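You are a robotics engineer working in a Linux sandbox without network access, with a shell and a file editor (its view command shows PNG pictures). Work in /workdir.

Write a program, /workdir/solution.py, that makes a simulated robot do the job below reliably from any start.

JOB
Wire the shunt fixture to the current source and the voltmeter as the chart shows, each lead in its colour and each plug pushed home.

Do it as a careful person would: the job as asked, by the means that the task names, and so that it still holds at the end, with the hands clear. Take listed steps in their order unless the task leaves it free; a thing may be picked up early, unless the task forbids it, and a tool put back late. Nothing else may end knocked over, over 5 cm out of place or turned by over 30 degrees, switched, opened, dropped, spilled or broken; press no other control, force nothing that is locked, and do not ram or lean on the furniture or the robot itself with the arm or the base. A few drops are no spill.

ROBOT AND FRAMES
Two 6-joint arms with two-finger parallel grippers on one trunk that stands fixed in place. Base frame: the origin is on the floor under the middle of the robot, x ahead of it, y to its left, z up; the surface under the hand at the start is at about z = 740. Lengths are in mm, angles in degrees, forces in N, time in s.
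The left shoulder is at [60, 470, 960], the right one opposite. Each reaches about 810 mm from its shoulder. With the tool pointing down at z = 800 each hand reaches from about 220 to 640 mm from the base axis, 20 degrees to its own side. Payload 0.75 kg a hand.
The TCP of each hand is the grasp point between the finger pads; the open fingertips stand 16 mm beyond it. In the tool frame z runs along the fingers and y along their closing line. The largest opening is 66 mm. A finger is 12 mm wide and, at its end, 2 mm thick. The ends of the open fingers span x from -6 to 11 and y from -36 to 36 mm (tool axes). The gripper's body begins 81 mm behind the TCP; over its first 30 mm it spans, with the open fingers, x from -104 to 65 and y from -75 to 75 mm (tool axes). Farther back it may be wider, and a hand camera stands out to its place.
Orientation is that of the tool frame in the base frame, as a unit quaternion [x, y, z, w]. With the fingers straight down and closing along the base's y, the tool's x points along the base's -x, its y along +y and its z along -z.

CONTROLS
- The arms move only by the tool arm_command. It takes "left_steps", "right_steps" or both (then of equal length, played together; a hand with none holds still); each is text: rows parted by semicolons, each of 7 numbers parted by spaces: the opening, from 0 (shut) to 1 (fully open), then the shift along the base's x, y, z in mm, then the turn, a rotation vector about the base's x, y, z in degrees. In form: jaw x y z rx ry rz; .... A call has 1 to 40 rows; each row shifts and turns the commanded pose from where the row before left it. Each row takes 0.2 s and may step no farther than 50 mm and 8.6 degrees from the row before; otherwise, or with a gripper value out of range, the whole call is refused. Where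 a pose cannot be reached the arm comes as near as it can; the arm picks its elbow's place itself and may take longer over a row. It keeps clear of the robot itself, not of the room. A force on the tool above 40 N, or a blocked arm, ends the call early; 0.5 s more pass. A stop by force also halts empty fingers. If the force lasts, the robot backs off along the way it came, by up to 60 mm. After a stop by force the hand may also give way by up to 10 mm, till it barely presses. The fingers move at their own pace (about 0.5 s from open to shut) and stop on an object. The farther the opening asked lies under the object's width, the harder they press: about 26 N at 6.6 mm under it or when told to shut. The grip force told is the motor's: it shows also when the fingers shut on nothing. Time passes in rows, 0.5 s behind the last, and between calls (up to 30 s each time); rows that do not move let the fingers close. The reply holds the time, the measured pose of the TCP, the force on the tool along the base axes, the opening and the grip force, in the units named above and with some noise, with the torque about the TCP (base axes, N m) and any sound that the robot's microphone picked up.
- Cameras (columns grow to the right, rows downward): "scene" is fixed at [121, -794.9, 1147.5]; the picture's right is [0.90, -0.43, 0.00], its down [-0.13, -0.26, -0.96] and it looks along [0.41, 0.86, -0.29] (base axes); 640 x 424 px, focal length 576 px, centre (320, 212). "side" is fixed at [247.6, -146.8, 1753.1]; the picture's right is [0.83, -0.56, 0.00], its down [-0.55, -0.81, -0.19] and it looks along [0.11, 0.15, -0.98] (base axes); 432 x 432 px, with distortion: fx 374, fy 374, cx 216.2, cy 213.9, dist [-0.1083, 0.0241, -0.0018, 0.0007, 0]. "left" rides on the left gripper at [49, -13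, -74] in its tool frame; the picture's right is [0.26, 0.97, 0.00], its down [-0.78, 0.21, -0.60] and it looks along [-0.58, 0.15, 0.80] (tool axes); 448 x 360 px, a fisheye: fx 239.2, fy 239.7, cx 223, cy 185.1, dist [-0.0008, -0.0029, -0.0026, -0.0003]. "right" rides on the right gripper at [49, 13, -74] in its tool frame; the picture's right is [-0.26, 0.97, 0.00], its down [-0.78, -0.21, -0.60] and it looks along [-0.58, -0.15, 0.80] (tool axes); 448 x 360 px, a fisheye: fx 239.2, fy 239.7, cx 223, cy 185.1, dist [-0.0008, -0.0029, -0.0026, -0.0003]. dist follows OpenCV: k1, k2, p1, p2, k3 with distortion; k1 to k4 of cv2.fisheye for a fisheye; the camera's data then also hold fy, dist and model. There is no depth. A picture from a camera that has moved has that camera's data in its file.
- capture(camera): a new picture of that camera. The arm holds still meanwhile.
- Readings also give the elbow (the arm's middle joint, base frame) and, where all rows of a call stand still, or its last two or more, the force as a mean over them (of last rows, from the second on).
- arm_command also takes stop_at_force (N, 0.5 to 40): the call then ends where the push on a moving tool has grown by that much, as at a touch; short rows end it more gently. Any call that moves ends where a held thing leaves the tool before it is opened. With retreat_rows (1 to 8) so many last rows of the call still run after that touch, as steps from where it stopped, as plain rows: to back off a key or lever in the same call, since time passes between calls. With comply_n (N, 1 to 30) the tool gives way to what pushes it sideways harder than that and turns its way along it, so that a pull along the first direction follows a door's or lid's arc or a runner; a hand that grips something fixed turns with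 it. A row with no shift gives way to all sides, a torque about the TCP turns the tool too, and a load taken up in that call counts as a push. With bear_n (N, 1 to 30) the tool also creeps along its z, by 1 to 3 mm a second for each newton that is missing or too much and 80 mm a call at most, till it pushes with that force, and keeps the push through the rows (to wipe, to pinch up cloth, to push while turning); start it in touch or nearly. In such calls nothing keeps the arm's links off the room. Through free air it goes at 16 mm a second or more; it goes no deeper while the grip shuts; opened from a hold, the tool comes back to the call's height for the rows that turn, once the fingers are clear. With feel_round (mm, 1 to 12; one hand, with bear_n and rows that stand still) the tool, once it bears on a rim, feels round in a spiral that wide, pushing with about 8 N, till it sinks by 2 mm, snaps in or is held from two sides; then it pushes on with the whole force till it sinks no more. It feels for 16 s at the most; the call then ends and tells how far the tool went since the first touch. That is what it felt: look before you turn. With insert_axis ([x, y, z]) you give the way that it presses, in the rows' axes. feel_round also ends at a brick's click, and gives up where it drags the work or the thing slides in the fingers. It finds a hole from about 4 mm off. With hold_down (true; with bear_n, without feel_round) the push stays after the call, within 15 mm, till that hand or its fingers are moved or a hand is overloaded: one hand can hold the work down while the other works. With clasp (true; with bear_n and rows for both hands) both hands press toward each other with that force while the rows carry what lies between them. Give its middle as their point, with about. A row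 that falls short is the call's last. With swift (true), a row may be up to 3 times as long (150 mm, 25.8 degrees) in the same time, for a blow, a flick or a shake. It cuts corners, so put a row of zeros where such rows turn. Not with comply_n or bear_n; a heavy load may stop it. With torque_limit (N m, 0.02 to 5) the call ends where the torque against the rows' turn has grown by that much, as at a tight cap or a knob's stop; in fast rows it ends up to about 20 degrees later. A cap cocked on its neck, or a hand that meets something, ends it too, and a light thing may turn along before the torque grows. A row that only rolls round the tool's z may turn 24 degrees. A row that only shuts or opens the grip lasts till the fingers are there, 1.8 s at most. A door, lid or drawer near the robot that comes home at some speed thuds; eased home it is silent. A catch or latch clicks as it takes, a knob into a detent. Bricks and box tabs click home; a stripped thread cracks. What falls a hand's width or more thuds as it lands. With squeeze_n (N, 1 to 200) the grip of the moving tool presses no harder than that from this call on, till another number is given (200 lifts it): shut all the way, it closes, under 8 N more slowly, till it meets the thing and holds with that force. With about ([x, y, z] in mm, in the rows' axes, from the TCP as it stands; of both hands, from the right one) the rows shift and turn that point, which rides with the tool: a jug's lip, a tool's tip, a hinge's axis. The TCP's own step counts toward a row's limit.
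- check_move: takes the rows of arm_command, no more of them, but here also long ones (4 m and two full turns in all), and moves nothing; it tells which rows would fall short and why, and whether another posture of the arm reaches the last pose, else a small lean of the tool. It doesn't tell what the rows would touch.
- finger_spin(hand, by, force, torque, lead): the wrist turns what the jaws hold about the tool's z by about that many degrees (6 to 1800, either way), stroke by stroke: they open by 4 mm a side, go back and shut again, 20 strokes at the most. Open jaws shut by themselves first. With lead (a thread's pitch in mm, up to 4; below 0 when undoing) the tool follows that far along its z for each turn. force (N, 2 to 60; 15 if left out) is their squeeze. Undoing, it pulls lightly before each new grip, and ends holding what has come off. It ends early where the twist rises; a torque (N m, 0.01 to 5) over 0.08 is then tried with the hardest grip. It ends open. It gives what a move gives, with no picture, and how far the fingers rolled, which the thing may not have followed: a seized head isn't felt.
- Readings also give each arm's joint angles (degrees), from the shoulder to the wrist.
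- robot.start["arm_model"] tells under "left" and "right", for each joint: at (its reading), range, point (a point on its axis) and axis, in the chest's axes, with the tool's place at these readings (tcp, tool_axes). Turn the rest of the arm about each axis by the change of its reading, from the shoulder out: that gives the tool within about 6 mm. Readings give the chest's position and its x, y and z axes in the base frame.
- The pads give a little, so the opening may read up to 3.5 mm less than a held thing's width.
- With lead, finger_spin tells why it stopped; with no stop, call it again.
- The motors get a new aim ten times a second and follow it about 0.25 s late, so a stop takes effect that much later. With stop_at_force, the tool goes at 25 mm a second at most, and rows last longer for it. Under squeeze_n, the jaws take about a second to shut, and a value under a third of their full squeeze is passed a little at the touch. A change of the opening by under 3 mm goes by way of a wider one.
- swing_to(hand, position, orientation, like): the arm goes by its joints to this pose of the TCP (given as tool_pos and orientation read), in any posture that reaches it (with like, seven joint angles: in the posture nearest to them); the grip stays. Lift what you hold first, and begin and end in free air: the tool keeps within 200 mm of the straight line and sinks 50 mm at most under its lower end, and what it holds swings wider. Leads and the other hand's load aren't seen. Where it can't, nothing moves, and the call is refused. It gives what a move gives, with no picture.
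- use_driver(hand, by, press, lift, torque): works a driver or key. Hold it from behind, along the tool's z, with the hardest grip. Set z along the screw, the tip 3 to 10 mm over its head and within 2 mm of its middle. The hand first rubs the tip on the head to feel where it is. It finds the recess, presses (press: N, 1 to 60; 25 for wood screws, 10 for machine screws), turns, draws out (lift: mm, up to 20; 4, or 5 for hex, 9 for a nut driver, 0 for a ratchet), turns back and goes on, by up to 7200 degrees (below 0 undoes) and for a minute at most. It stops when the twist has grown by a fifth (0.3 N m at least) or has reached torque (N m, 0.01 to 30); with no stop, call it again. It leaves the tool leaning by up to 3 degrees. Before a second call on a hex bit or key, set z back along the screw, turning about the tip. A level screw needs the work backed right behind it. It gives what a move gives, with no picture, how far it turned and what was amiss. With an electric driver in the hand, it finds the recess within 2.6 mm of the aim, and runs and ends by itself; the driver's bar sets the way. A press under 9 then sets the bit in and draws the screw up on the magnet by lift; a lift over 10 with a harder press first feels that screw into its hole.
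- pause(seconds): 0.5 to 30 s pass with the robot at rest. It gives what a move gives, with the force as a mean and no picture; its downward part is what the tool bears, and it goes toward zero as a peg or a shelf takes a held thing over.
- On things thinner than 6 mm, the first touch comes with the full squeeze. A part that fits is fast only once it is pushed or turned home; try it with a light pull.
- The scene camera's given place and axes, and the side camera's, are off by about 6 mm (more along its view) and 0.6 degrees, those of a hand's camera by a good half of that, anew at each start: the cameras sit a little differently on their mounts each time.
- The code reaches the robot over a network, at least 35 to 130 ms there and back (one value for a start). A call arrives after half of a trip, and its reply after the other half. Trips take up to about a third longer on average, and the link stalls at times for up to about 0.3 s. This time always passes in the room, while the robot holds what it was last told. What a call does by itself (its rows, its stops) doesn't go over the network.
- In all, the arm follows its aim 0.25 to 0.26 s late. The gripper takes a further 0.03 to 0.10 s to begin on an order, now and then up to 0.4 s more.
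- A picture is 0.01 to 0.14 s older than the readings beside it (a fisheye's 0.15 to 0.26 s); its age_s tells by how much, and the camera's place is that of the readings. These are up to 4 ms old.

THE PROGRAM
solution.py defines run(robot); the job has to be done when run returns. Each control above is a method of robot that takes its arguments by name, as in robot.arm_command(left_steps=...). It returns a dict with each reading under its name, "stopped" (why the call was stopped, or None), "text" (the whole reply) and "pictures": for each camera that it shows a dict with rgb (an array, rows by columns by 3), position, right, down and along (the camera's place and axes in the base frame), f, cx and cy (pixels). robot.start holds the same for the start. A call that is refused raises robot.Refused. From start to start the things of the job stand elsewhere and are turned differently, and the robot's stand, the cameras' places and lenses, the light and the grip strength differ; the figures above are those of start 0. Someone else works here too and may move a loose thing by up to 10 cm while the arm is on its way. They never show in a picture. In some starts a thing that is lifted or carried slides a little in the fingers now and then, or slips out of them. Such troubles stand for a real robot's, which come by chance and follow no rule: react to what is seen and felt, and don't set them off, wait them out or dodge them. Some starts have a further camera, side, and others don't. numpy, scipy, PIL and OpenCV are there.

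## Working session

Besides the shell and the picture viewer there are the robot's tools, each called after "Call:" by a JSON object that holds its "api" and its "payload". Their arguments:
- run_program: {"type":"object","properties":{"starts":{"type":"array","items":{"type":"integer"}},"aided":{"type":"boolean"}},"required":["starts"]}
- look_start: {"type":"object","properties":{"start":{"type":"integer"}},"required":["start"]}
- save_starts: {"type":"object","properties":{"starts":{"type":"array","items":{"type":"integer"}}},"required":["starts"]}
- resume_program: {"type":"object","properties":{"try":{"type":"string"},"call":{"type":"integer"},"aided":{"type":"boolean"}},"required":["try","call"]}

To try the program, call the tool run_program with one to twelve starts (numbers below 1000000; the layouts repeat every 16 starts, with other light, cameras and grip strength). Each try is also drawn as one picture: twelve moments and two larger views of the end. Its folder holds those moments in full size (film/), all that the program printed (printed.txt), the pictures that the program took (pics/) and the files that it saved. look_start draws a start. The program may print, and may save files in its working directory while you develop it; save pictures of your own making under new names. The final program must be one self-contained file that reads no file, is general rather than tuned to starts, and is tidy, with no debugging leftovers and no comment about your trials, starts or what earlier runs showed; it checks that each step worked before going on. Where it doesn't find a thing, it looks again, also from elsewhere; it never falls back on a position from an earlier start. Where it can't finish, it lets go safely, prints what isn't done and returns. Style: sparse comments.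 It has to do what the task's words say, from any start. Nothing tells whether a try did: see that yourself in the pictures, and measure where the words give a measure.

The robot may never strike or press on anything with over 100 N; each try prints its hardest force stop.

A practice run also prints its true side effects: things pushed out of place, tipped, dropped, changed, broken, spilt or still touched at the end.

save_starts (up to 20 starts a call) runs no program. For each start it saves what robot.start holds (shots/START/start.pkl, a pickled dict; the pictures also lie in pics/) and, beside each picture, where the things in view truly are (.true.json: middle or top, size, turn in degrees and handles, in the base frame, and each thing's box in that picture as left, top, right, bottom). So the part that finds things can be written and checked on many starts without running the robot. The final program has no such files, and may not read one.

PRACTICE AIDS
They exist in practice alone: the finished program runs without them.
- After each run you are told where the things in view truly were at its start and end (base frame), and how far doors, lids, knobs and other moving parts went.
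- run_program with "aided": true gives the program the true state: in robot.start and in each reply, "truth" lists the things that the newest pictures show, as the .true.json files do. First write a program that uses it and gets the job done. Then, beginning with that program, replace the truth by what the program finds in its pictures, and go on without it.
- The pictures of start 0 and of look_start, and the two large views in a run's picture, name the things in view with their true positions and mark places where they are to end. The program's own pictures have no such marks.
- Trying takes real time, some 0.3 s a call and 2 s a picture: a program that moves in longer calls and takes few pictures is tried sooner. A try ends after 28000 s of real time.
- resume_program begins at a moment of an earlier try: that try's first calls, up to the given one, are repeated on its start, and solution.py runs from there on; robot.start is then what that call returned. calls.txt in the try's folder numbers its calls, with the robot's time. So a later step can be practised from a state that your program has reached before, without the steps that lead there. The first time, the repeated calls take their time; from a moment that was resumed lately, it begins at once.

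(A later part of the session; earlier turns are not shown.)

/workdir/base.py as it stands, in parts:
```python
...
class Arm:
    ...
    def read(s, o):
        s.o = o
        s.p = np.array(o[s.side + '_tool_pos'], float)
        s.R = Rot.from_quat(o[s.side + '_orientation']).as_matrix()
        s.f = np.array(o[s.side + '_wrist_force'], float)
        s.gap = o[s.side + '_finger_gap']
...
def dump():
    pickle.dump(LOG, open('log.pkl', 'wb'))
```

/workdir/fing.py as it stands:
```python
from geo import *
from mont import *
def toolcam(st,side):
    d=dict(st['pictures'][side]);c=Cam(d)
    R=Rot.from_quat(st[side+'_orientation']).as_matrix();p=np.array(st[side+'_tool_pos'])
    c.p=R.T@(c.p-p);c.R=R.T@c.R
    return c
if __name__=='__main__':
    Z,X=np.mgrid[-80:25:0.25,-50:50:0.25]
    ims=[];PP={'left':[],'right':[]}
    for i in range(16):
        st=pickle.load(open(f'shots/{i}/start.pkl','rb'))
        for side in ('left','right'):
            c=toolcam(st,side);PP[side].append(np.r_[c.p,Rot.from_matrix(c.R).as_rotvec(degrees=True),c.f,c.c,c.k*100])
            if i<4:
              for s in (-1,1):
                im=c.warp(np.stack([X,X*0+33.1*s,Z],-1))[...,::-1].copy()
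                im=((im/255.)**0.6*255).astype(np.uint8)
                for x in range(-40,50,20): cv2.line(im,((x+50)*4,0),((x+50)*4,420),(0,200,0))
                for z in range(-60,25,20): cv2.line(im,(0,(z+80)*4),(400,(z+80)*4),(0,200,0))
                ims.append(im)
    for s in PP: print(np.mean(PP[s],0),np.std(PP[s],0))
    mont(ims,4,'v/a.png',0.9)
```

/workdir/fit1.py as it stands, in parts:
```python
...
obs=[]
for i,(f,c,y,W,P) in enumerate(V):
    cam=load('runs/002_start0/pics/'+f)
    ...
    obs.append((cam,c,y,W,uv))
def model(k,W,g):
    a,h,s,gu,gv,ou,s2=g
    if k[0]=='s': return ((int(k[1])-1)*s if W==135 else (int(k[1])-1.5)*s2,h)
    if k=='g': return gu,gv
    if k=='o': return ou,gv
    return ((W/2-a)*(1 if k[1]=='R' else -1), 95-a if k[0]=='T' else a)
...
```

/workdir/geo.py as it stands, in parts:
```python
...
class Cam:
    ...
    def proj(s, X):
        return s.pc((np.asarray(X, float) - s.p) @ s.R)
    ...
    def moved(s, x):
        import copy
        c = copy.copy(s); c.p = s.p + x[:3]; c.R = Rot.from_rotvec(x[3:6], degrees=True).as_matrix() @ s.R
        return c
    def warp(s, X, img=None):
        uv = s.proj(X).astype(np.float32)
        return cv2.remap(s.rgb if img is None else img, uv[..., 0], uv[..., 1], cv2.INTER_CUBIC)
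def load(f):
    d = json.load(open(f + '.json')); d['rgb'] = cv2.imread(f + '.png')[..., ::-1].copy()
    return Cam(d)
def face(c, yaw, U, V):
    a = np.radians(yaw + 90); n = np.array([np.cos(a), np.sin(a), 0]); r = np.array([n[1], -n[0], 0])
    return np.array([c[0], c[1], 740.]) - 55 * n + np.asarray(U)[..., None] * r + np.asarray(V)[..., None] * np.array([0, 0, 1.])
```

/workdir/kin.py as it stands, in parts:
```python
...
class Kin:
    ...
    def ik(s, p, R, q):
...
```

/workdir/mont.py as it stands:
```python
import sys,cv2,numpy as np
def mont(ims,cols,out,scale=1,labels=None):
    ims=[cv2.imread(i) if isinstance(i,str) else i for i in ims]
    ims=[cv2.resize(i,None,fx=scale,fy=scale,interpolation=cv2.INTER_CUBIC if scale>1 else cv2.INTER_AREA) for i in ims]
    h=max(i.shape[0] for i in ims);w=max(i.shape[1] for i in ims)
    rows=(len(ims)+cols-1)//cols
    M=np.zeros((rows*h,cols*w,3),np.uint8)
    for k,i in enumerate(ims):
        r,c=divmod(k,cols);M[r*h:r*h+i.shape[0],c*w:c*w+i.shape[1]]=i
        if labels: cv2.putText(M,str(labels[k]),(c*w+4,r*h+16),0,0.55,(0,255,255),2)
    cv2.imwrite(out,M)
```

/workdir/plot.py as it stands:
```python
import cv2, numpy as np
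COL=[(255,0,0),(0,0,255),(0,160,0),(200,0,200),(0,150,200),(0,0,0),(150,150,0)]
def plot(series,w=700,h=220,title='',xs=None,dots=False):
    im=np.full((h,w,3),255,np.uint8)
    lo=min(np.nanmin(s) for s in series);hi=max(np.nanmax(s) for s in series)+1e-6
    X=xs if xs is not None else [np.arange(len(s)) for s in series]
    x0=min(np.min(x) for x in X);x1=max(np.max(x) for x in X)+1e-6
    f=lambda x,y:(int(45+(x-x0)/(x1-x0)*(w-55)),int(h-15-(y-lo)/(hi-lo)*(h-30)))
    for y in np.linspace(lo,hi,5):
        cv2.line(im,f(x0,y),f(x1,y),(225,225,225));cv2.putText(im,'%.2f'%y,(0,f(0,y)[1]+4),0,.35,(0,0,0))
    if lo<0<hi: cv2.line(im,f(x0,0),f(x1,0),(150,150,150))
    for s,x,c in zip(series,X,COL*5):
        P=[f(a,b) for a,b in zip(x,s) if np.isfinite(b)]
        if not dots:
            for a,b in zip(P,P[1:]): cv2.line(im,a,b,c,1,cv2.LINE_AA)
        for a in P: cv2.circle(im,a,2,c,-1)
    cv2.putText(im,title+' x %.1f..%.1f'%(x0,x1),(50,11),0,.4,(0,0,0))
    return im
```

View /workdir/v/a.png

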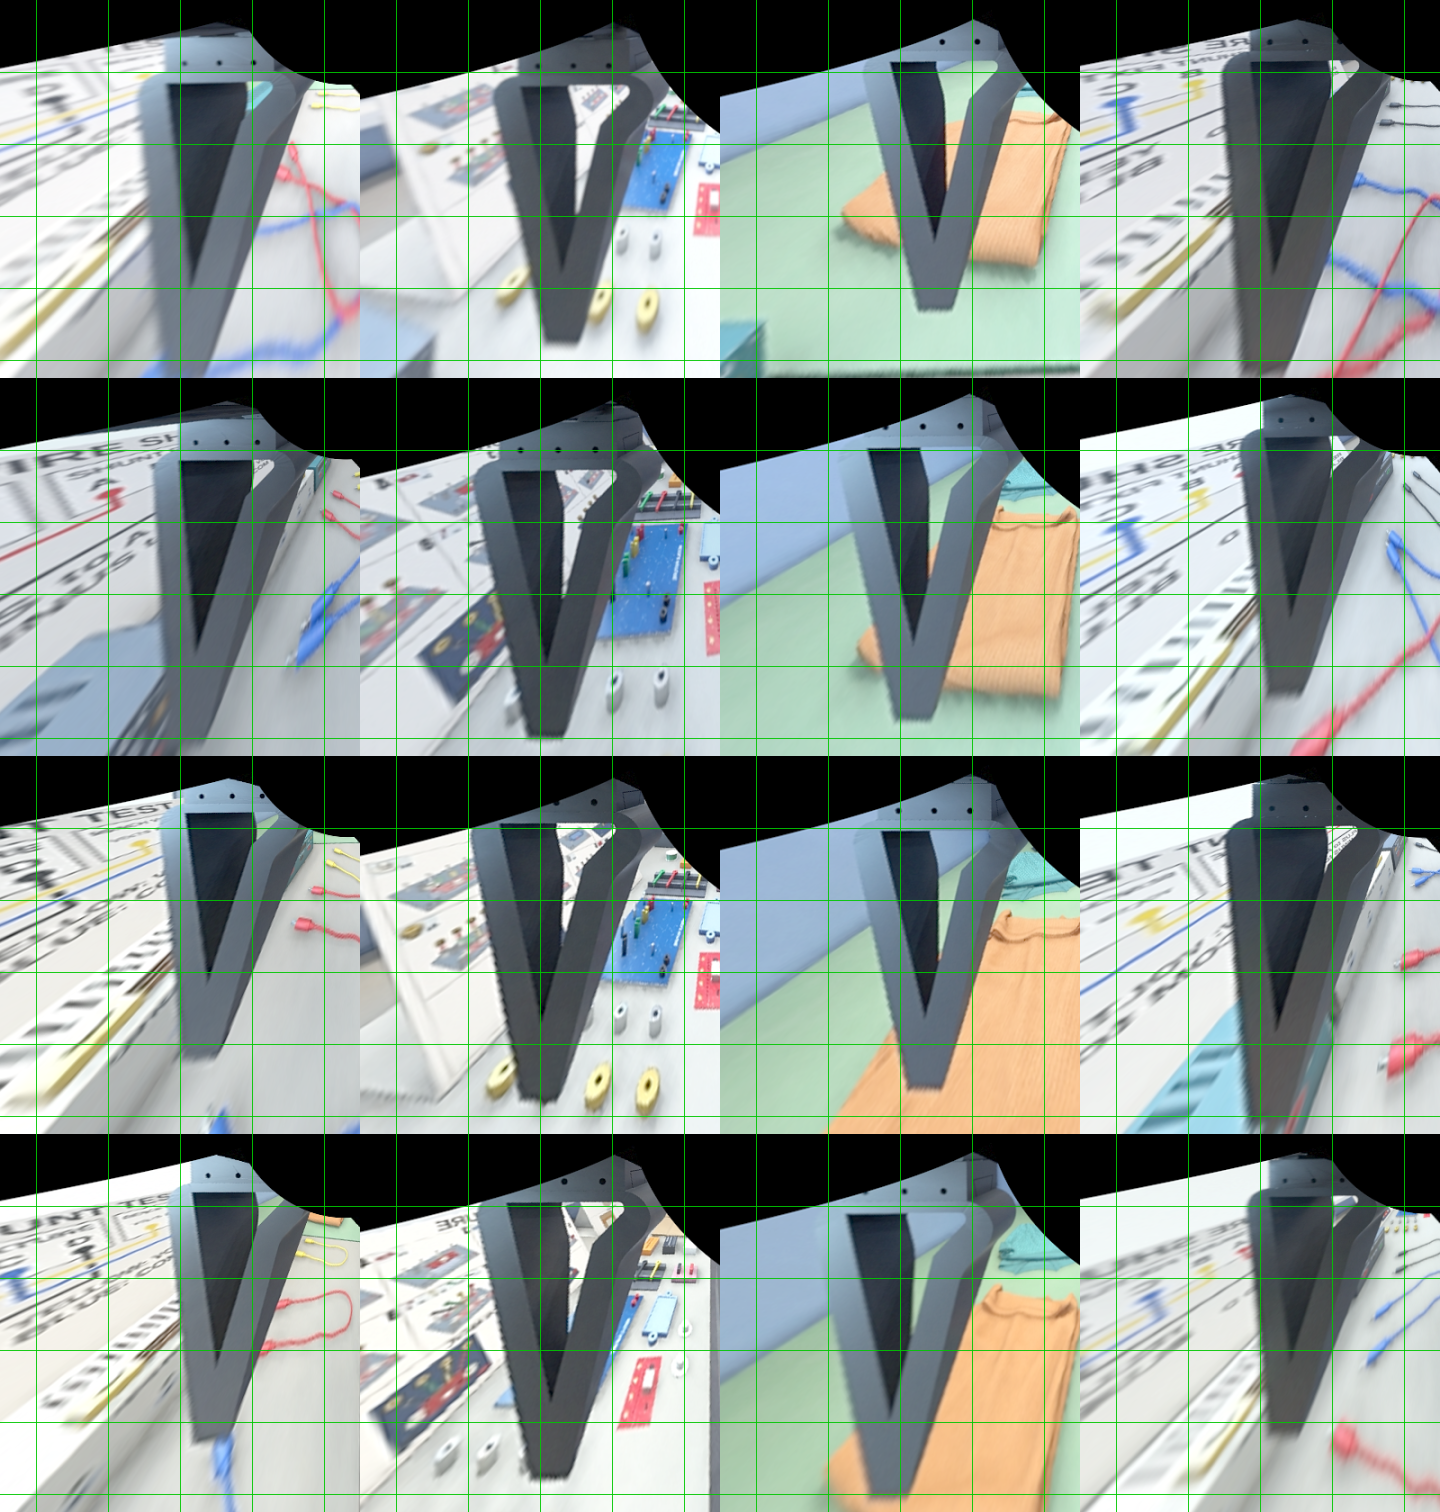

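```bash
cd /workdir; cat > fing2.py <<'E'
from fing import *
from scipy.ndimage import map_coordinates as mc, gaussian_filter as gf
import glob
def edges(g,gap=66.1):
    xf,sf,xb,sb,t0,st,zt,tt,bend=g
    h=gap/2;E=[]
    for s in (-1,1):
        z=np.linspace(13,-42,14);E.append((np.c_[xf-sf*(16-z),s*(h+bend*(16-z)),z],np.array([-1,0,0.])))
        z=np.linspace(13,-30,14);E.append((np.c_[xb+sb*(16-z),s*(h+t0+st*(16-z)),z],np.array([1,s,0.])))
        x=np.linspace(xf+1.5,xb-1.5,6);E.append((np.c_[x,x*0+s*(h+tt),x*0+zt],np.array([0,0,1.])))
    return E
def pn(c,g):
    P,N=[],[]
    for X,o in edges(g):
        u=c.proj(X);t=np.gradient(u,axis=0);t/=np.linalg.norm(t,axis=1)[:,None];n=t[:,::-1]*[1,-1]
        n*=np.sign(((c.proj(X+o*0.3)-u)*n).sum());P.append(u);N.append(n)
    return np.vstack(P),np.vstack(N)
def samp(G,u): return mc(G,[u[...,1],u[...,0]],order=1,mode='nearest')
g=np.array([-2.5,.18,7.5,.27,2,.2,16,0,0])
C=[]
for i in range(16):
    st=pickle.load(open(f'shots/{i}/start.pkl','rb'))
    for side in ('left','right'):
        c=toolcam(st,side);c.G=np.sqrt(c.rgb.mean(2)/255.);C.append(c)
D=[]
for c in C:
    G=gf(c.G,1.5);best=[]
    P,N=pn(c,g);X=np.vstack([e[0] for e in edges(g)])
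    d=np.stack(np.meshgrid(*[np.arange(-8,8.1,.8)]*3),-1).reshape(-1,3)
    u=c.proj(X[None]-d[:,None])
    s=np.clip(samp(G,u+2*N)-samp(G,u-2*N),-.1,.2).mean(1)
    D.append(np.r_[d[s.argmax()],0,0,0])
D=np.array(D)
for it,w in enumerate([8,5,3,2.5,2.5]):
    O=[]
    for c,d in zip(C,D):
        P,N=pn(c.moved(d),g);s=np.arange(-w,w+.01,.1)
        G=gf(c.rgb.mean(2)/255.,.8);u=P[:,None]+s[None,:,None]*N[:,None]
        e=samp(G,u+N[:,None]*.8)-samp(G,u-N[:,None]*.8)
        O.append((P+s[e.argmax(1)][:,None]*N,N,np.clip(e.max(1)/.08,0,1)))
    def res(x):
        r=[]
        for c,d,(P,N,W) in zip(C,x[9:].reshape(-1,6),O):
            X=np.vstack([e[0] for e in edges(x[:9])])
            r+=[((c.moved(d).proj(X)-P)*N).sum(1)*W,d*[.1,.1,.1,1,1,1]]
        return np.concatenate(r)
    from scipy.sparse import lil_matrix
    S=lil_matrix((32*74,9+192));S[:,:9]=1
    for i in range(32): S[74*i:74*i+74,9+6*i:15+6*i]=1
    o=least_squares(res,np.r_[g,D.ravel()],loss='soft_l1',f_scale=.4,jac_sparsity=S,max_nfev=30,x_scale='jac')
    g,D=o.x[:9],o.x[9:].reshape(-1,6);print(np.round(g,3).tolist(),np.median(np.abs(o.fun)))
print(D[:8],D.mean(0),D.std(0))
ims=[]
for c,d in list(zip(C,D))[:4]:
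    im=cv2.resize(c.rgb[...,::-1],None,fx=2,fy=2)
    for u in pn(c.moved(d),g)[0]: cv2.circle(im,tuple((u*2+.5).round().astype(int)),1,(0,255,0),-1)
    ims.append(im[200:700,60:860])
mont(ims,2,'v/a.png',0.9)
E
python3 fing2.py
```

```text
[-1.709, 0.347, 7.696, 0.216, 2.099, 0.379, 15.738, 0.208, 0.091] 0.12872515142731344
[-1.429, 0.363, 8.199, 0.201, 2.205, 0.424, 15.984, 0.111, 0.099] 0.12467538455909555
[-1.225, 0.364, 8.324, 0.203, 2.294, 0.419, 15.901, 0.114, 0.1] 0.12118144615691498
[-1.203, 0.364, 8.409, 0.202, 2.311, 0.419, 16.009, 0.1, 0.1] 0.11035118920102252
[-1.18, 0.364, 8.378, 0.203, 2.501, 0.419, 15.945, 0.086, 0.1] 0.11275411375683489
[[-0.21 -2.21 -2.91 -0.35 -0.07  0.06]
 [-2.93  2.64  4.67 -0.11 -0.28  0.  ]
 [ 2.26 -0.34 -4.95  0.14 -0.02 -0.44]
 [ 0.13 -0.89  3.24  0.13 -0.54 -0.04]
 [ 2.39  1.82  3.58 -0.36  0.18  0.54]
 [-1.29  0.6   0.12 -0.31 -0.   -0.49]
 [-0.88  1.23  3.17 -0.17  0.13 -0.3 ]
 [ 3.83 -2.99  0.74 -0.09 -0.07  0.1 ]] [-0.24  0.16  0.03 -0.17 -0.   -0.05] [2.75 2.15 3.83 0.18 0.2  0.27]
```

View /workdir/v/a.png

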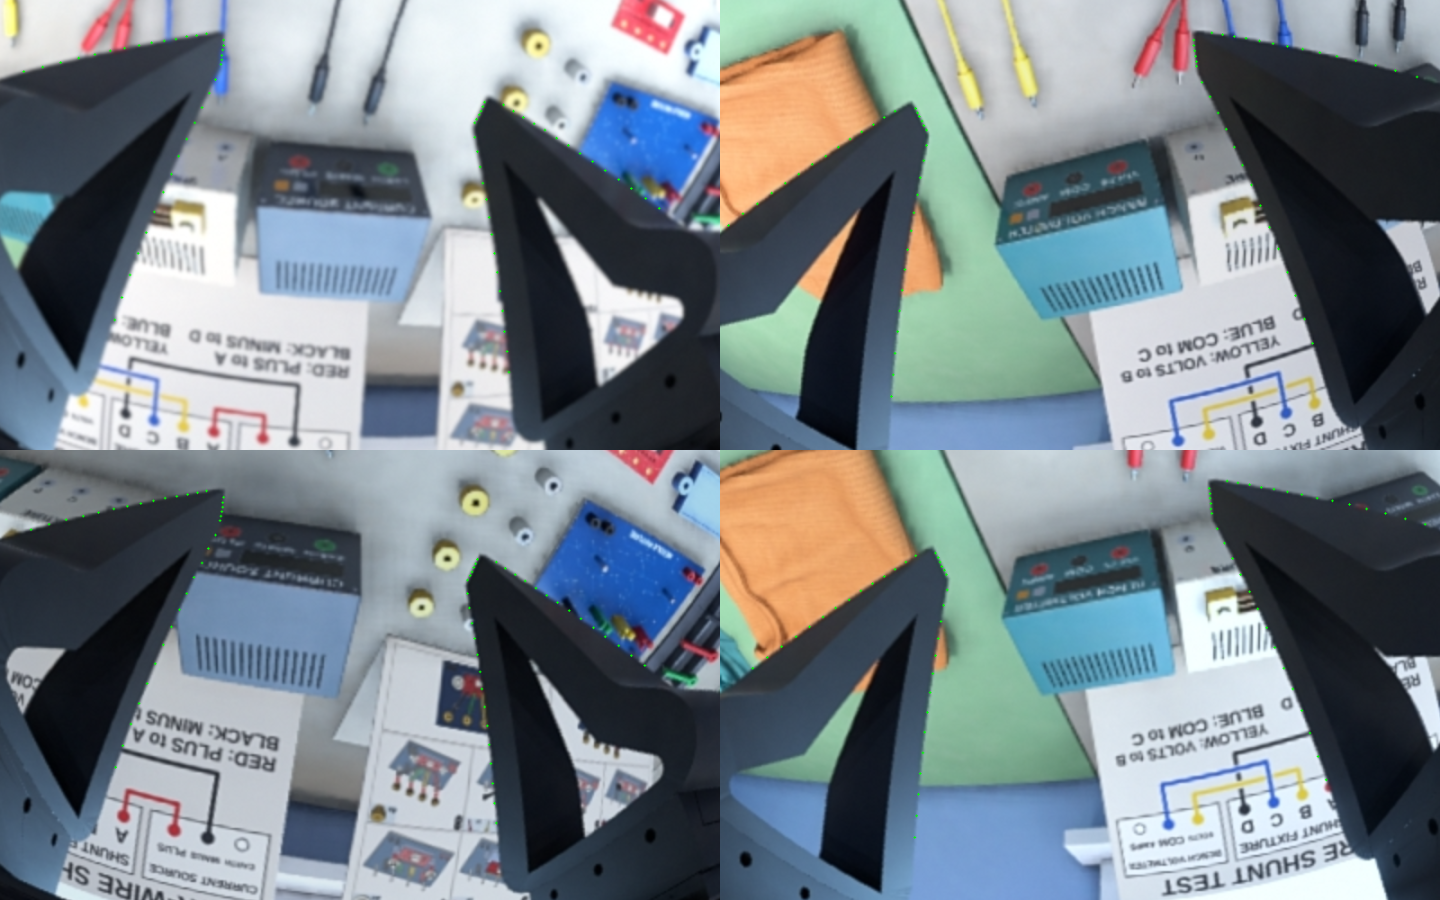

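```bash
cd /workdir; cat > vis0.py <<'E'
from geo import *
from scipy.ndimage import map_coordinates as mc
import copy
def blur(a,s): return cv2.GaussianBlur(a,(0,0),s)
def samp(G,u): return mc(G,[u[...,1],u[...,0]],order=1,mode='nearest')
def finger_edges(gap):
    h=gap/2;E=[]
    for s in (-1,1):
        d=np.linspace(3,58,14);E.append((np.c_[-1.2-.364*d,s*(h+.1*d),16-d],[-1,0,0]))
        d=np.linspace(3,46,14);E.append((np.c_[8.4+.203*d,s*(h+2.4+.419*d),16-d],[1,s,0]))
        x=np.linspace(.3,6.9,6);E.append((np.c_[x,x*0+s*(h+.1),x*0+16],[0,0,1]))
    return E
def fit_mount(c,gap):
    E=finger_edges(gap);X=np.vstack([e[0] for e in E]);N=[]
    for Y,o in E:
        u=c.proj(Y);t=np.gradient(u,axis=0);n=t[:,::-1]*[1,-1]/np.linalg.norm(t,axis=1)[:,None]
        N.append(n*np.sign(((c.proj(Y+np.array(o)*.3)-u)*n).sum()))
    N=np.vstack(N);g=(c.rgb.mean(2)/255.).astype(np.float32);G=blur(np.sqrt(g),1.5)
    d=np.stack(np.meshgrid(*[np.arange(-10,10.1,.8)]*3),-1).reshape(-1,3)
    u=c.proj(X[None]-d[:,None])
    x=np.r_[d[np.clip(samp(G,u+2*N)-samp(G,u-2*N),-.1,.2).mean(1).argmax()],0,0,0];G=blur(g,.8)
    for w in (5,3,2):
        s=np.arange(-w,w+.01,.1);P=c.moved(x).proj(X);u=P[:,None]+s[None,:,None]*N[:,None]
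        e=samp(G,u+N[:,None]*.8)-samp(G,u-N[:,None]*.8);P=P+s[e.argmax(1)][:,None]*N;W=np.clip(e.max(1)/.08,0,1)
        o=least_squares(lambda x:np.r_[((c.moved(x).proj(X)-P)*N).sum(1)*W,x*[.1,.1,.1,1,1,1]],x,loss='soft_l1',f_scale=.4);x=o.x
    return c.moved(x),x
def finger_mask(c,gap,pad=3):
    m=np.zeros(c.rgb.shape[:2],np.uint8);h=gap/2
    for s in (-1,1):
        def sec(d,bx=0,by=0):
            return np.array([[x,s*y,16-d] for x in (-1.2-.364*d,8.4+.203*d+bx) for y in (h+.1*min(d,60),h+2.4+.419*d+by)])
        S=[sec(0),sec(25),sec(48),sec(56,6,2),sec(64,9,2),sec(74,6,2),sec(90,2,10)]
        for a,b in zip(S,S[1:]):
            P=np.vstack([a,b]);t=np.linspace(0,1,5)[:,None,None,None]
            P=(P[None,:,None]*t+P[None,None]*(1-t)).reshape(-1,3)
            cv2.fillConvexPoly(m,cv2.convexHull(np.clip(c.proj(P),-2000,2000).round().astype(np.int32)),1)
    v,u=np.indices(m.shape);m[np.hypot(u-c.c[0],v-c.c[1])>243]=1
    m[[0,-1]]=1;m[:,[0,-1]]=1
    return cv2.dilate(m,np.ones((2*pad+1,)*2,np.uint8))==0
def toolcam(st,side):
    c=Cam(dict(st['pictures'][side]))
    R=Rot.from_quat(st[side+'_orientation']).as_matrix();p=np.array(st[side+'_tool_pos'])
    c.p=R.T@(c.p-p);c.R=R.T@c.R
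    return c
def band(a,m,s0,s1):
    m=m.astype(np.float32);am=a*m
    return (blur(am,s0)/(blur(m,s0)+1e-4)-blur(am,s1)/(blur(m,s1)+1e-4))*m
E
cat > tmpl.py <<'E'
from vis0 import *
from mont import *
import sys
RES=.4
def grid(W,res=RES,pad=6):
    V,U=np.mgrid[95+pad:-pad:-res,-W/2-pad:W/2+pad:res];return U,V
WID={'src':135,'shunt':155,'volt':135}
def frame(c,yaw):
    a=np.radians(yaw+90);n=np.array([np.cos(a),np.sin(a),0]);r=np.array([n[1],-n[0],0])
    return np.array([c[0],c[1],740.])-55*n,r,n
def valid(name,U,V):
    m=(np.abs(U)<WID[name]/2-1.5)&(V>1.5)&(V<93.5)
    if name!='shunt': m&=~((U>-54)&(U<23.5)&(V>59)&(V<78))
    return m
def align(cam,ok,x,box,name,T,scales=((1.6,6),(1.,4),(.6,3)),asp=None):
    U,V=grid(WID[name]);g=cam.rgb.mean(2).astype(np.float32);vm=valid(name,U,V);X=face(*box,U,V*(1 if asp is None else asp))
    for s0,s1 in scales:
        for it in range(5):
            c=cam.moved(x);uv=c.proj(X).astype(np.float32)
            I=cv2.remap(g,uv[...,0],uv[...,1],cv2.INTER_LINEAR);m=(cv2.remap(ok.astype(np.float32),uv[...,0],uv[...,1],cv2.INTER_LINEAR)>.99)&vm&np.isfinite(T)
            if m.sum()<3000: return None
            A=band(I,m,s0/RES,s1/RES);B=band(np.nan_to_num(T),m,s0/RES,s1/RES)
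            m2=cv2.erode(m.astype(np.uint8),np.ones((5,5)))>0;m2[::2]=0;m2[:,::2]=0
            k=(A*B)[m2].sum()/(B*B)[m2].sum()
            if k<=0: return None
            gy,gx=np.gradient((A/k+B)/2,RES);o,r,n=frame(*box)
            G=gx[m2][:,None]*r-gy[m2][:,None]*[0,0,1.];D=X[m2]-c.p
            G=G-n*((G*D).sum(1)/(D@n))[:,None]
            J=np.c_[G,np.cross(D,G)*np.pi/180];e=(A/k-B)[m2]
            sg=np.std(B[m2])*.7;w=1/(1+(e/sg)**2)
            H=(J*w[:,None]).T@J/sg**2/20;P=np.diag(np.r_[[1/15.]*3,[1/5.]*3]**2)
            d=np.linalg.solve(H+P,(J*w[:,None]).T@e/sg**2/20-P@x)
            x=np.r_[x[:3]+d[:3],(Rot.from_rotvec(d[3:],degrees=True)*Rot.from_rotvec(x[3:],degrees=True)).as_rotvec(degrees=True)]
    return x,np.corrcoef(A[m2],B[m2])[0,1],m.mean(),H
def coarse(cam,ok,box,name,T):
    res=1.2;U,V=grid(WID[name],res,46);g=cam.rgb.mean(2).astype(np.float32);best=(-1,)
    U0,V0=grid(WID[name]);vm=valid(name,U0,V0)&np.isfinite(T)
    B=cv2.resize(band(np.nan_to_num(T),vm,1.2/RES,5/RES),None,fx=RES/res,fy=RES/res,interpolation=cv2.INTER_AREA);o,r,n=frame(*box)
    M=cv2.resize(vm.astype(np.float32),B.shape[::-1])
    for roll in (-9,-6,-3,0,3,6,9):
      for dx in (-8,0,8):
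        x=np.r_[dx,0,0,roll,0,0];c=cam.moved(x);uv=c.proj(face(*box,U,V)).astype(np.float32)
        m=(cv2.remap(ok.astype(np.float32),uv[...,0],uv[...,1],cv2.INTER_LINEAR)>.99).astype(np.float32)
        A=band(cv2.remap(g,uv[...,0],uv[...,1],cv2.INTER_LINEAR),m,1,5/res)
        cc=lambda a,b:cv2.matchTemplate(a,b,cv2.TM_CCORR)
        bb=np.maximum(cc(m,B*B),0);s=cc(A,B)/np.sqrt((np.maximum(cc(A*A,M),0)+1)*(bb+.15*(B*B).sum()))
        i,j=np.unravel_index(s.argmax(),s.shape)
        if s.max()>best[0]:
            a=face(*box,(j*res-40),47.-(i*res-40))-c.p;b=face(*box,0.,47.)-c.p
            w=Rot.align_vectors([b],[a])[0]*Rot.from_rotvec(x[3:],degrees=True)
            best=(s.max(),np.r_[x[:3],w.as_rotvec(degrees=True)])
    return best
def views(run):
    L=pickle.load(open(f'runs/{run}/log.pkl','rb'));st=L[0][1];M={};B={};out=[]
    for s in ('left','right'):
        n=toolcam(st,s);M[s]=(n,*fit_mount(n,st[s+'_finger_gap']))
    for e in L:
        if e[0]=='cap':
            for t in e[3].get('truth',[]):
                k={'current source':'src','shunt fixture':'shunt','bench voltmeter':'volt'}.get(t['name'])
                if k: B.setdefault(k,(t['centre'][:2],t['yaw']))
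    last=st
    for e in L:
        if e[0]=='cmd': last=e[4]
        if e[0]=='cap' and e[1] in M:
            s=e[1];c=Cam(e[3]['pictures'][s]);n,m,_=M[s];Rt=c.R@n.R.T;pt=c.p-Rt@n.p
            c.p=pt+Rt@m.p;c.R=Rt@m.R;c.tp,c.tR=pt,Rt;c.side=s;c.o=last;c.run=run;c.truth=e[3].get('truth');c.mount=m;c.tag=e[2]
            c.ok=finger_mask(m,last[s+'_finger_gap']);out.append(c)
    return out,B,st
E
cat > t1.py <<'E'
from tmpl import *
from mont import *
exec(open('fit1.py').read().split("def model")[0].replace('V=[','VV=[').replace('enumerate(V)','enumerate(VV)'))
g=(4,34.5,39,36,68.2,51.2,6)
def model(k,W):
    a,h,s,gu,gv,ou,b=g
    if k[0]=='s': return ((int(k[1])-(1 if W==135 else 1.5))*s,h)
    if k=='g': return gu,gv
    if k=='o': return ou,gv
    return ((W/2-a)*(1 if k[1]=='R' else -1), 95-b if k[0]=='T' else b)
st=pickle.load(open('shots/0/start.pkl','rb'));T={}
for (f,*_),(cam,c,y,W,uv),name in zip(VV,obs,['src','src','shunt','shunt','volt','volt']):
    o=least_squares(lambda d:np.r_[np.concatenate([cam.moved(d).proj(face(c,y,*model(k,W)))-uv[k] for k in uv]),d*.02],np.zeros(6))
    ok=finger_mask(fit_mount(toolcam(st,f[4:]),66.1)[0],66.1);U,V=grid(W);cm=cam.moved(o.x);X=face(c,y,U,V)
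    I=cm.warp(X).mean(2);I[cm.warp(X,ok.astype(np.float32))<.99]=np.nan;I/=np.nanmedian(I);T.setdefault(name,[]).append(I)
T={k:np.nanmean(v,0).astype(np.float32) for k,v in T.items()}
VS=[]
for run in ('003_start0','003_start3'):
    vs,B,_=views(run);print(B)
    for c in vs:
        for name,box in B.items():
            if abs(c.tp[1]-box[0][1])<70:
                s,x=coarse(c,c.ok,box,name,T[name]);r=align(c,c.ok,x,box,name,T[name])
                if r and r[1]>.6: VS.append([c,name,box,r[0]])
                else: print('fail',run,c.side,c.tp,name,s,r and r[1])
pickle.dump((VS,T),open('vs.pkl','wb'))
E
time python3 t1.py 2>&1 | grep -v Warn | tail -20
```

```text
  T={k:np.nanmean(v,0).astype(np.float32) for k,v in T.items()}
{'src': ([554.0, 153.0], -86.0), 'shunt': ([553.0, -10.0], -90.0), 'volt': ([554.0, -170.0], -89.0)}
{'src': ([552.0, 152.0], -90.0), 'shunt': ([553.0, -10.0], -90.0), 'volt': ([553.0, -165.0], -90.0)}
real	1m48.912s
user	1m49.121s
sys	0m3.069s
```

```bash
cd /workdir; cat > t2.py <<'E'
from tmpl import *
import warnings; warnings.simplefilter('ignore')
VS,T=pickle.load(open('vs.pkl','rb'))
sel=[];cnt={}
for v in VS:
    k=(v[0].run,v[0].side,v[1]);cnt[k]=cnt.get(k,0)+1
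    if cnt[k]<=6 or cnt[k]%6==0: sel.append(v)
def average(sel):
    out={}
    for name in WID:
        U,V=grid(WID[name]);S=[]
        for c,n,box,x in sel:
            if n!=name: continue
            cm=c.moved(x);X=face(*box,U,V);I=cm.warp(X).mean(2);I[cm.warp(X,c.ok.astype(np.float32))<.99]=np.nan
            m=np.isfinite(I)&np.isfinite(T[name])&valid(name,U,V);I*=np.median(T[name][m])/np.median(I[m]);S.append(I)
        out[name]=np.nanmean(S,0).astype(np.float32)
    return out
for it in range(2):
    T=average(sel)
    for v in sel: v[3]=align(v[0],v[0].ok,v[3],v[2],v[1],T[v[1]],scales=((.6,3),))[0]
T=average(sel)
for name in WID:
    print(name,[round(np.mean([align(v[0],v[0].ok,v[3],v[2],v[1],T[v[1]],scales=((.6,3),),asp=a)[1] for v in sel if v[1]==name]),4) for a in (.98,.99,1,1.01,1.02)])
pickle.dump((sel,T),open('vs2.pkl','wb'))
ims=[]
for n in T:
    im=cv2.cvtColor(cv2.resize(np.clip(np.nan_to_num(T[n])*(160 if n=='shunt' else 90),0,255).astype(np.uint8),None,fx=2,fy=2),cv2.COLOR_GRAY2BGR)
    cv2.rectangle(im,(30,30),(30+WID[n]*5,30+475),(0,0,255));ims.append(im)
mont(ims,2,'v/a.png',.9)
E
time python3 t2.py
```

```text
src [np.float64(0.9479), np.float64(0.9568), np.float64(0.9586), np.float64(0.9561), np.float64(0.9331)]
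shunt [np.float64(0.9209), np.float64(0.9805), np.float64(0.9841), np.float64(0.9818), np.float64(0.9736)]
volt [np.float64(0.9581), np.float64(0.9652), np.float64(0.9668), np.float64(0.9641), np.float64(0.9543)]
real	1m18.035s
user	1m20.110s
sys	0m2.697s
```

View /workdir/v/a.png

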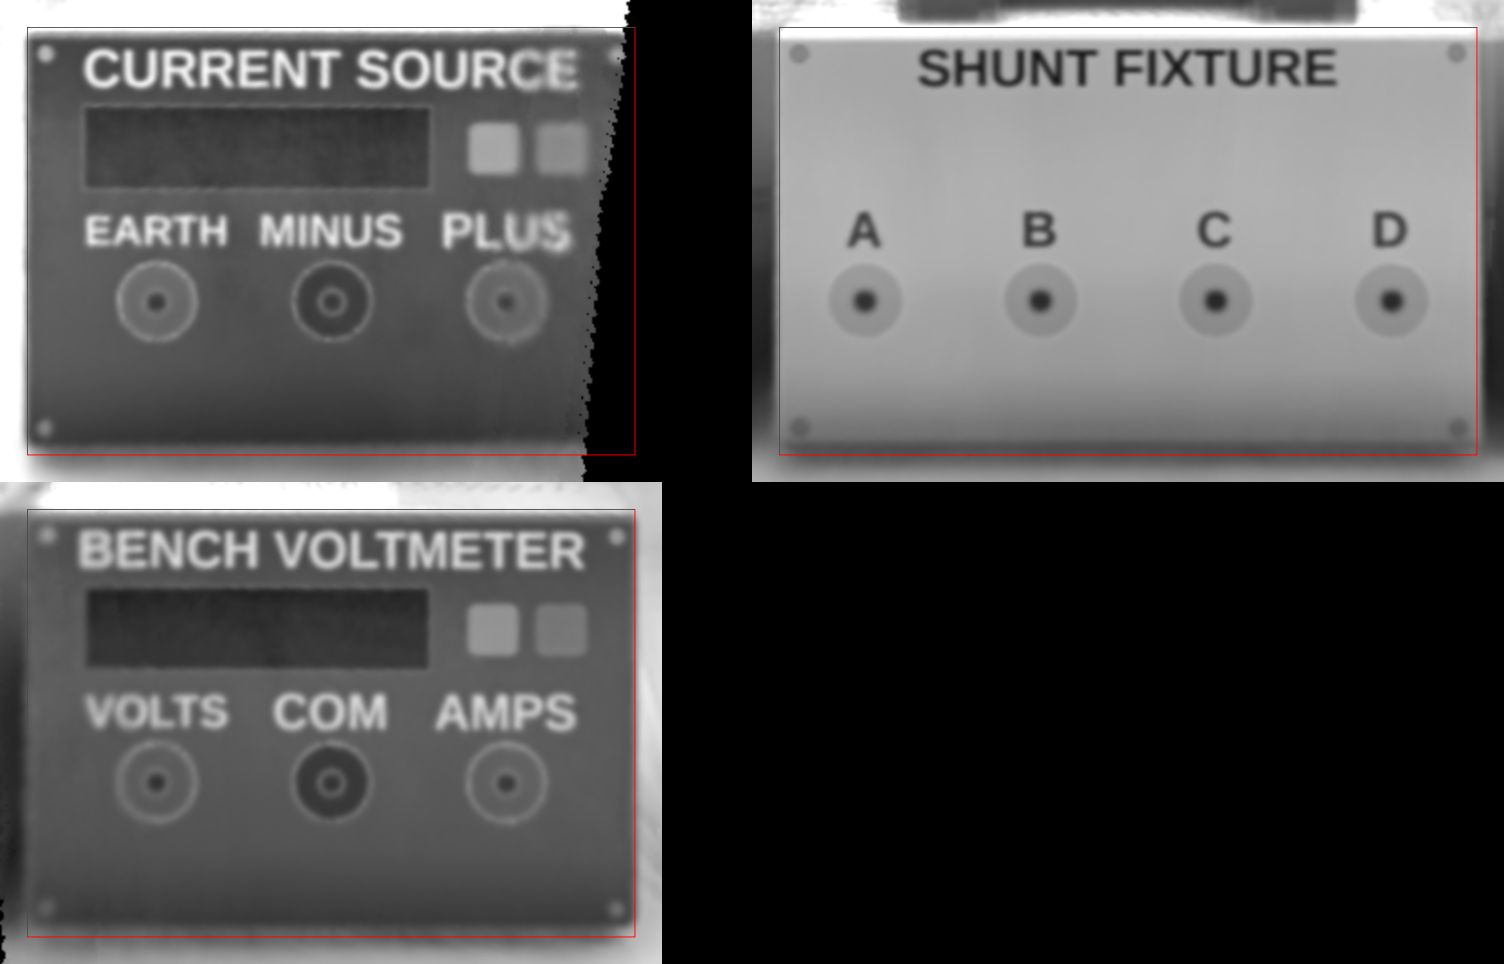

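```bash
cd /workdir; cat > t3.py <<'E'
from tmpl import *
from kin import *
from plot import *
VS,_=pickle.load(open('vs.pkl','rb'));_,T=pickle.load(open('vs2.pkl','rb'))
G={}
for c,name,box,x in VS:
    r=align(c,c.ok,x,box,name,T[name],scales=((.6,3),));x=r[0].copy();x[2]+=2
    st=pickle.load(open(f'shots/{c.run[9:]}/start.pkl','rb'));k=Kin(st,c.side)
    cm=c.moved(x);R=cm.R@c.mount.R.T;p=cm.p-R@c.mount.p
    q=np.array(c.o[c.side+'_joint angles'])[k.use];q=k.ik(c.tp,c.tR,q)
    G.setdefault((c.run,c.side),[]).append(np.r_[p-c.tp,x[3:],k.ik(p,R,q)-q,q,r[1]])
pickle.dump(G,open('g.pkl','wb'))
ims=[]
for k,v in G.items():
    v=np.array(v);ims+=[plot(v[:,:3].T,470,300,f'{k} dp bgr=xyz(b,r,g)'),plot(v[:,3:6].T,470,300,'drot'),plot(v[:,6:12].T,470,300,'dq')]
mont(ims,3,'v/a.png')
E
time python3 t3.py
```

```text
real	0m26.791s
user	0m22.963s
sys	0m5.167s
```

View /workdir/v/a.png

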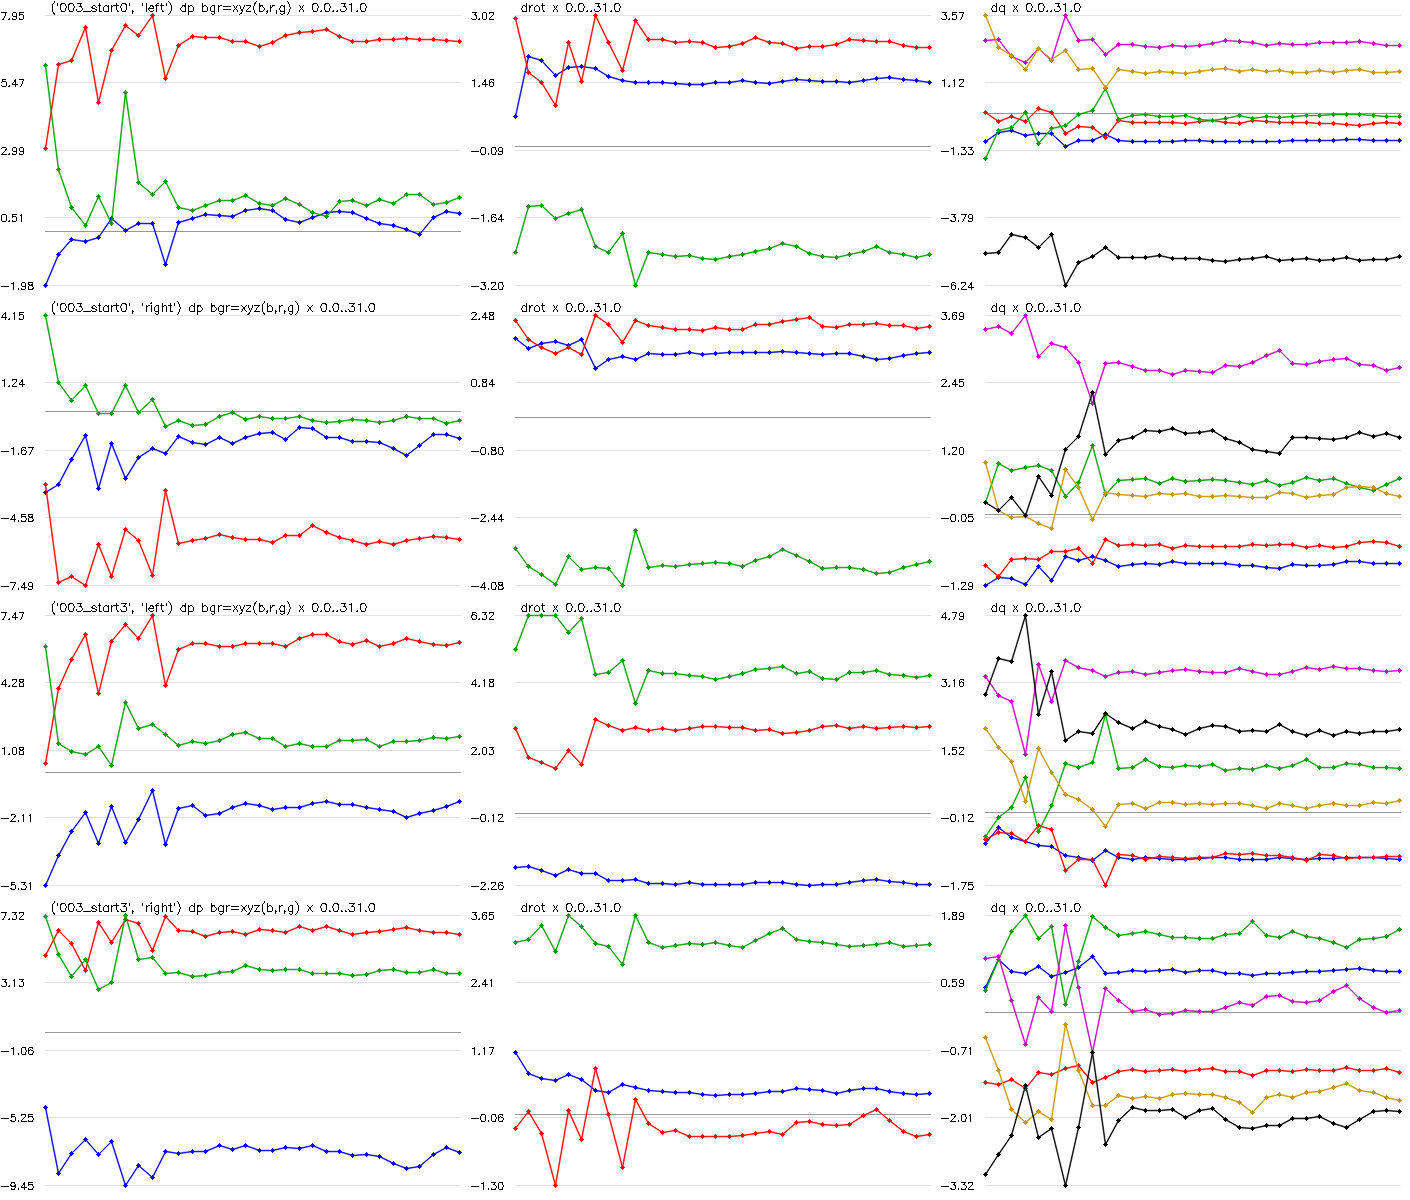

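```bash
cd /workdir; cat > t4.py <<'E'
from tmpl import *
VS,_=pickle.load(open('vs2.pkl','rb'));ims=[]
for c,name,box,x in VS:
    x=x.copy();x[2]+=2;cm=c.moved(x)
    for t in c.truth:
        if 'plug' not in t['name']: continue
        P=np.array(t['centre']);d=P-cm.p;uv=cm.proj(P)
        a=np.radians(t['yaw']+90);ax=np.array([np.cos(a),np.sin(a),0]);ax*=np.sign(ax[0])
        if np.linalg.norm(d)<150 and 60<uv[0]<390 and 50<uv[1]<300 and abs(d@ax)<45 and len(ims)<12:
            sd=np.cross(d,ax);sd/=np.linalg.norm(sd)
            B,A=np.mgrid[-14:14:.1,-40:34:.1]
            im=cm.warp(P+A[...,None]*ax+B[...,None]*sd)[...,::-1].copy()
            for u in range(-30,31,10): cv2.line(im,((u+40)*10,0),((u+40)*10,280),(0,200,0))
            for u in (-6,0,6): cv2.line(im,(0,(u+14)*10),(740,(u+14)*10),(0,200,0))
            cv2.putText(im,'%.0f %.0f'%(np.linalg.norm(d),np.degrees(np.arcsin(d@ax/np.linalg.norm(d)))),(5,20),0,.6,(0,0,0),2);ims.append(im)
mont(ims,2,'v/a.png',.9)
E
time python3 t4.py
```

```text
real	0m1.306s
user	0m1.265s
sys	0m0.243s
```

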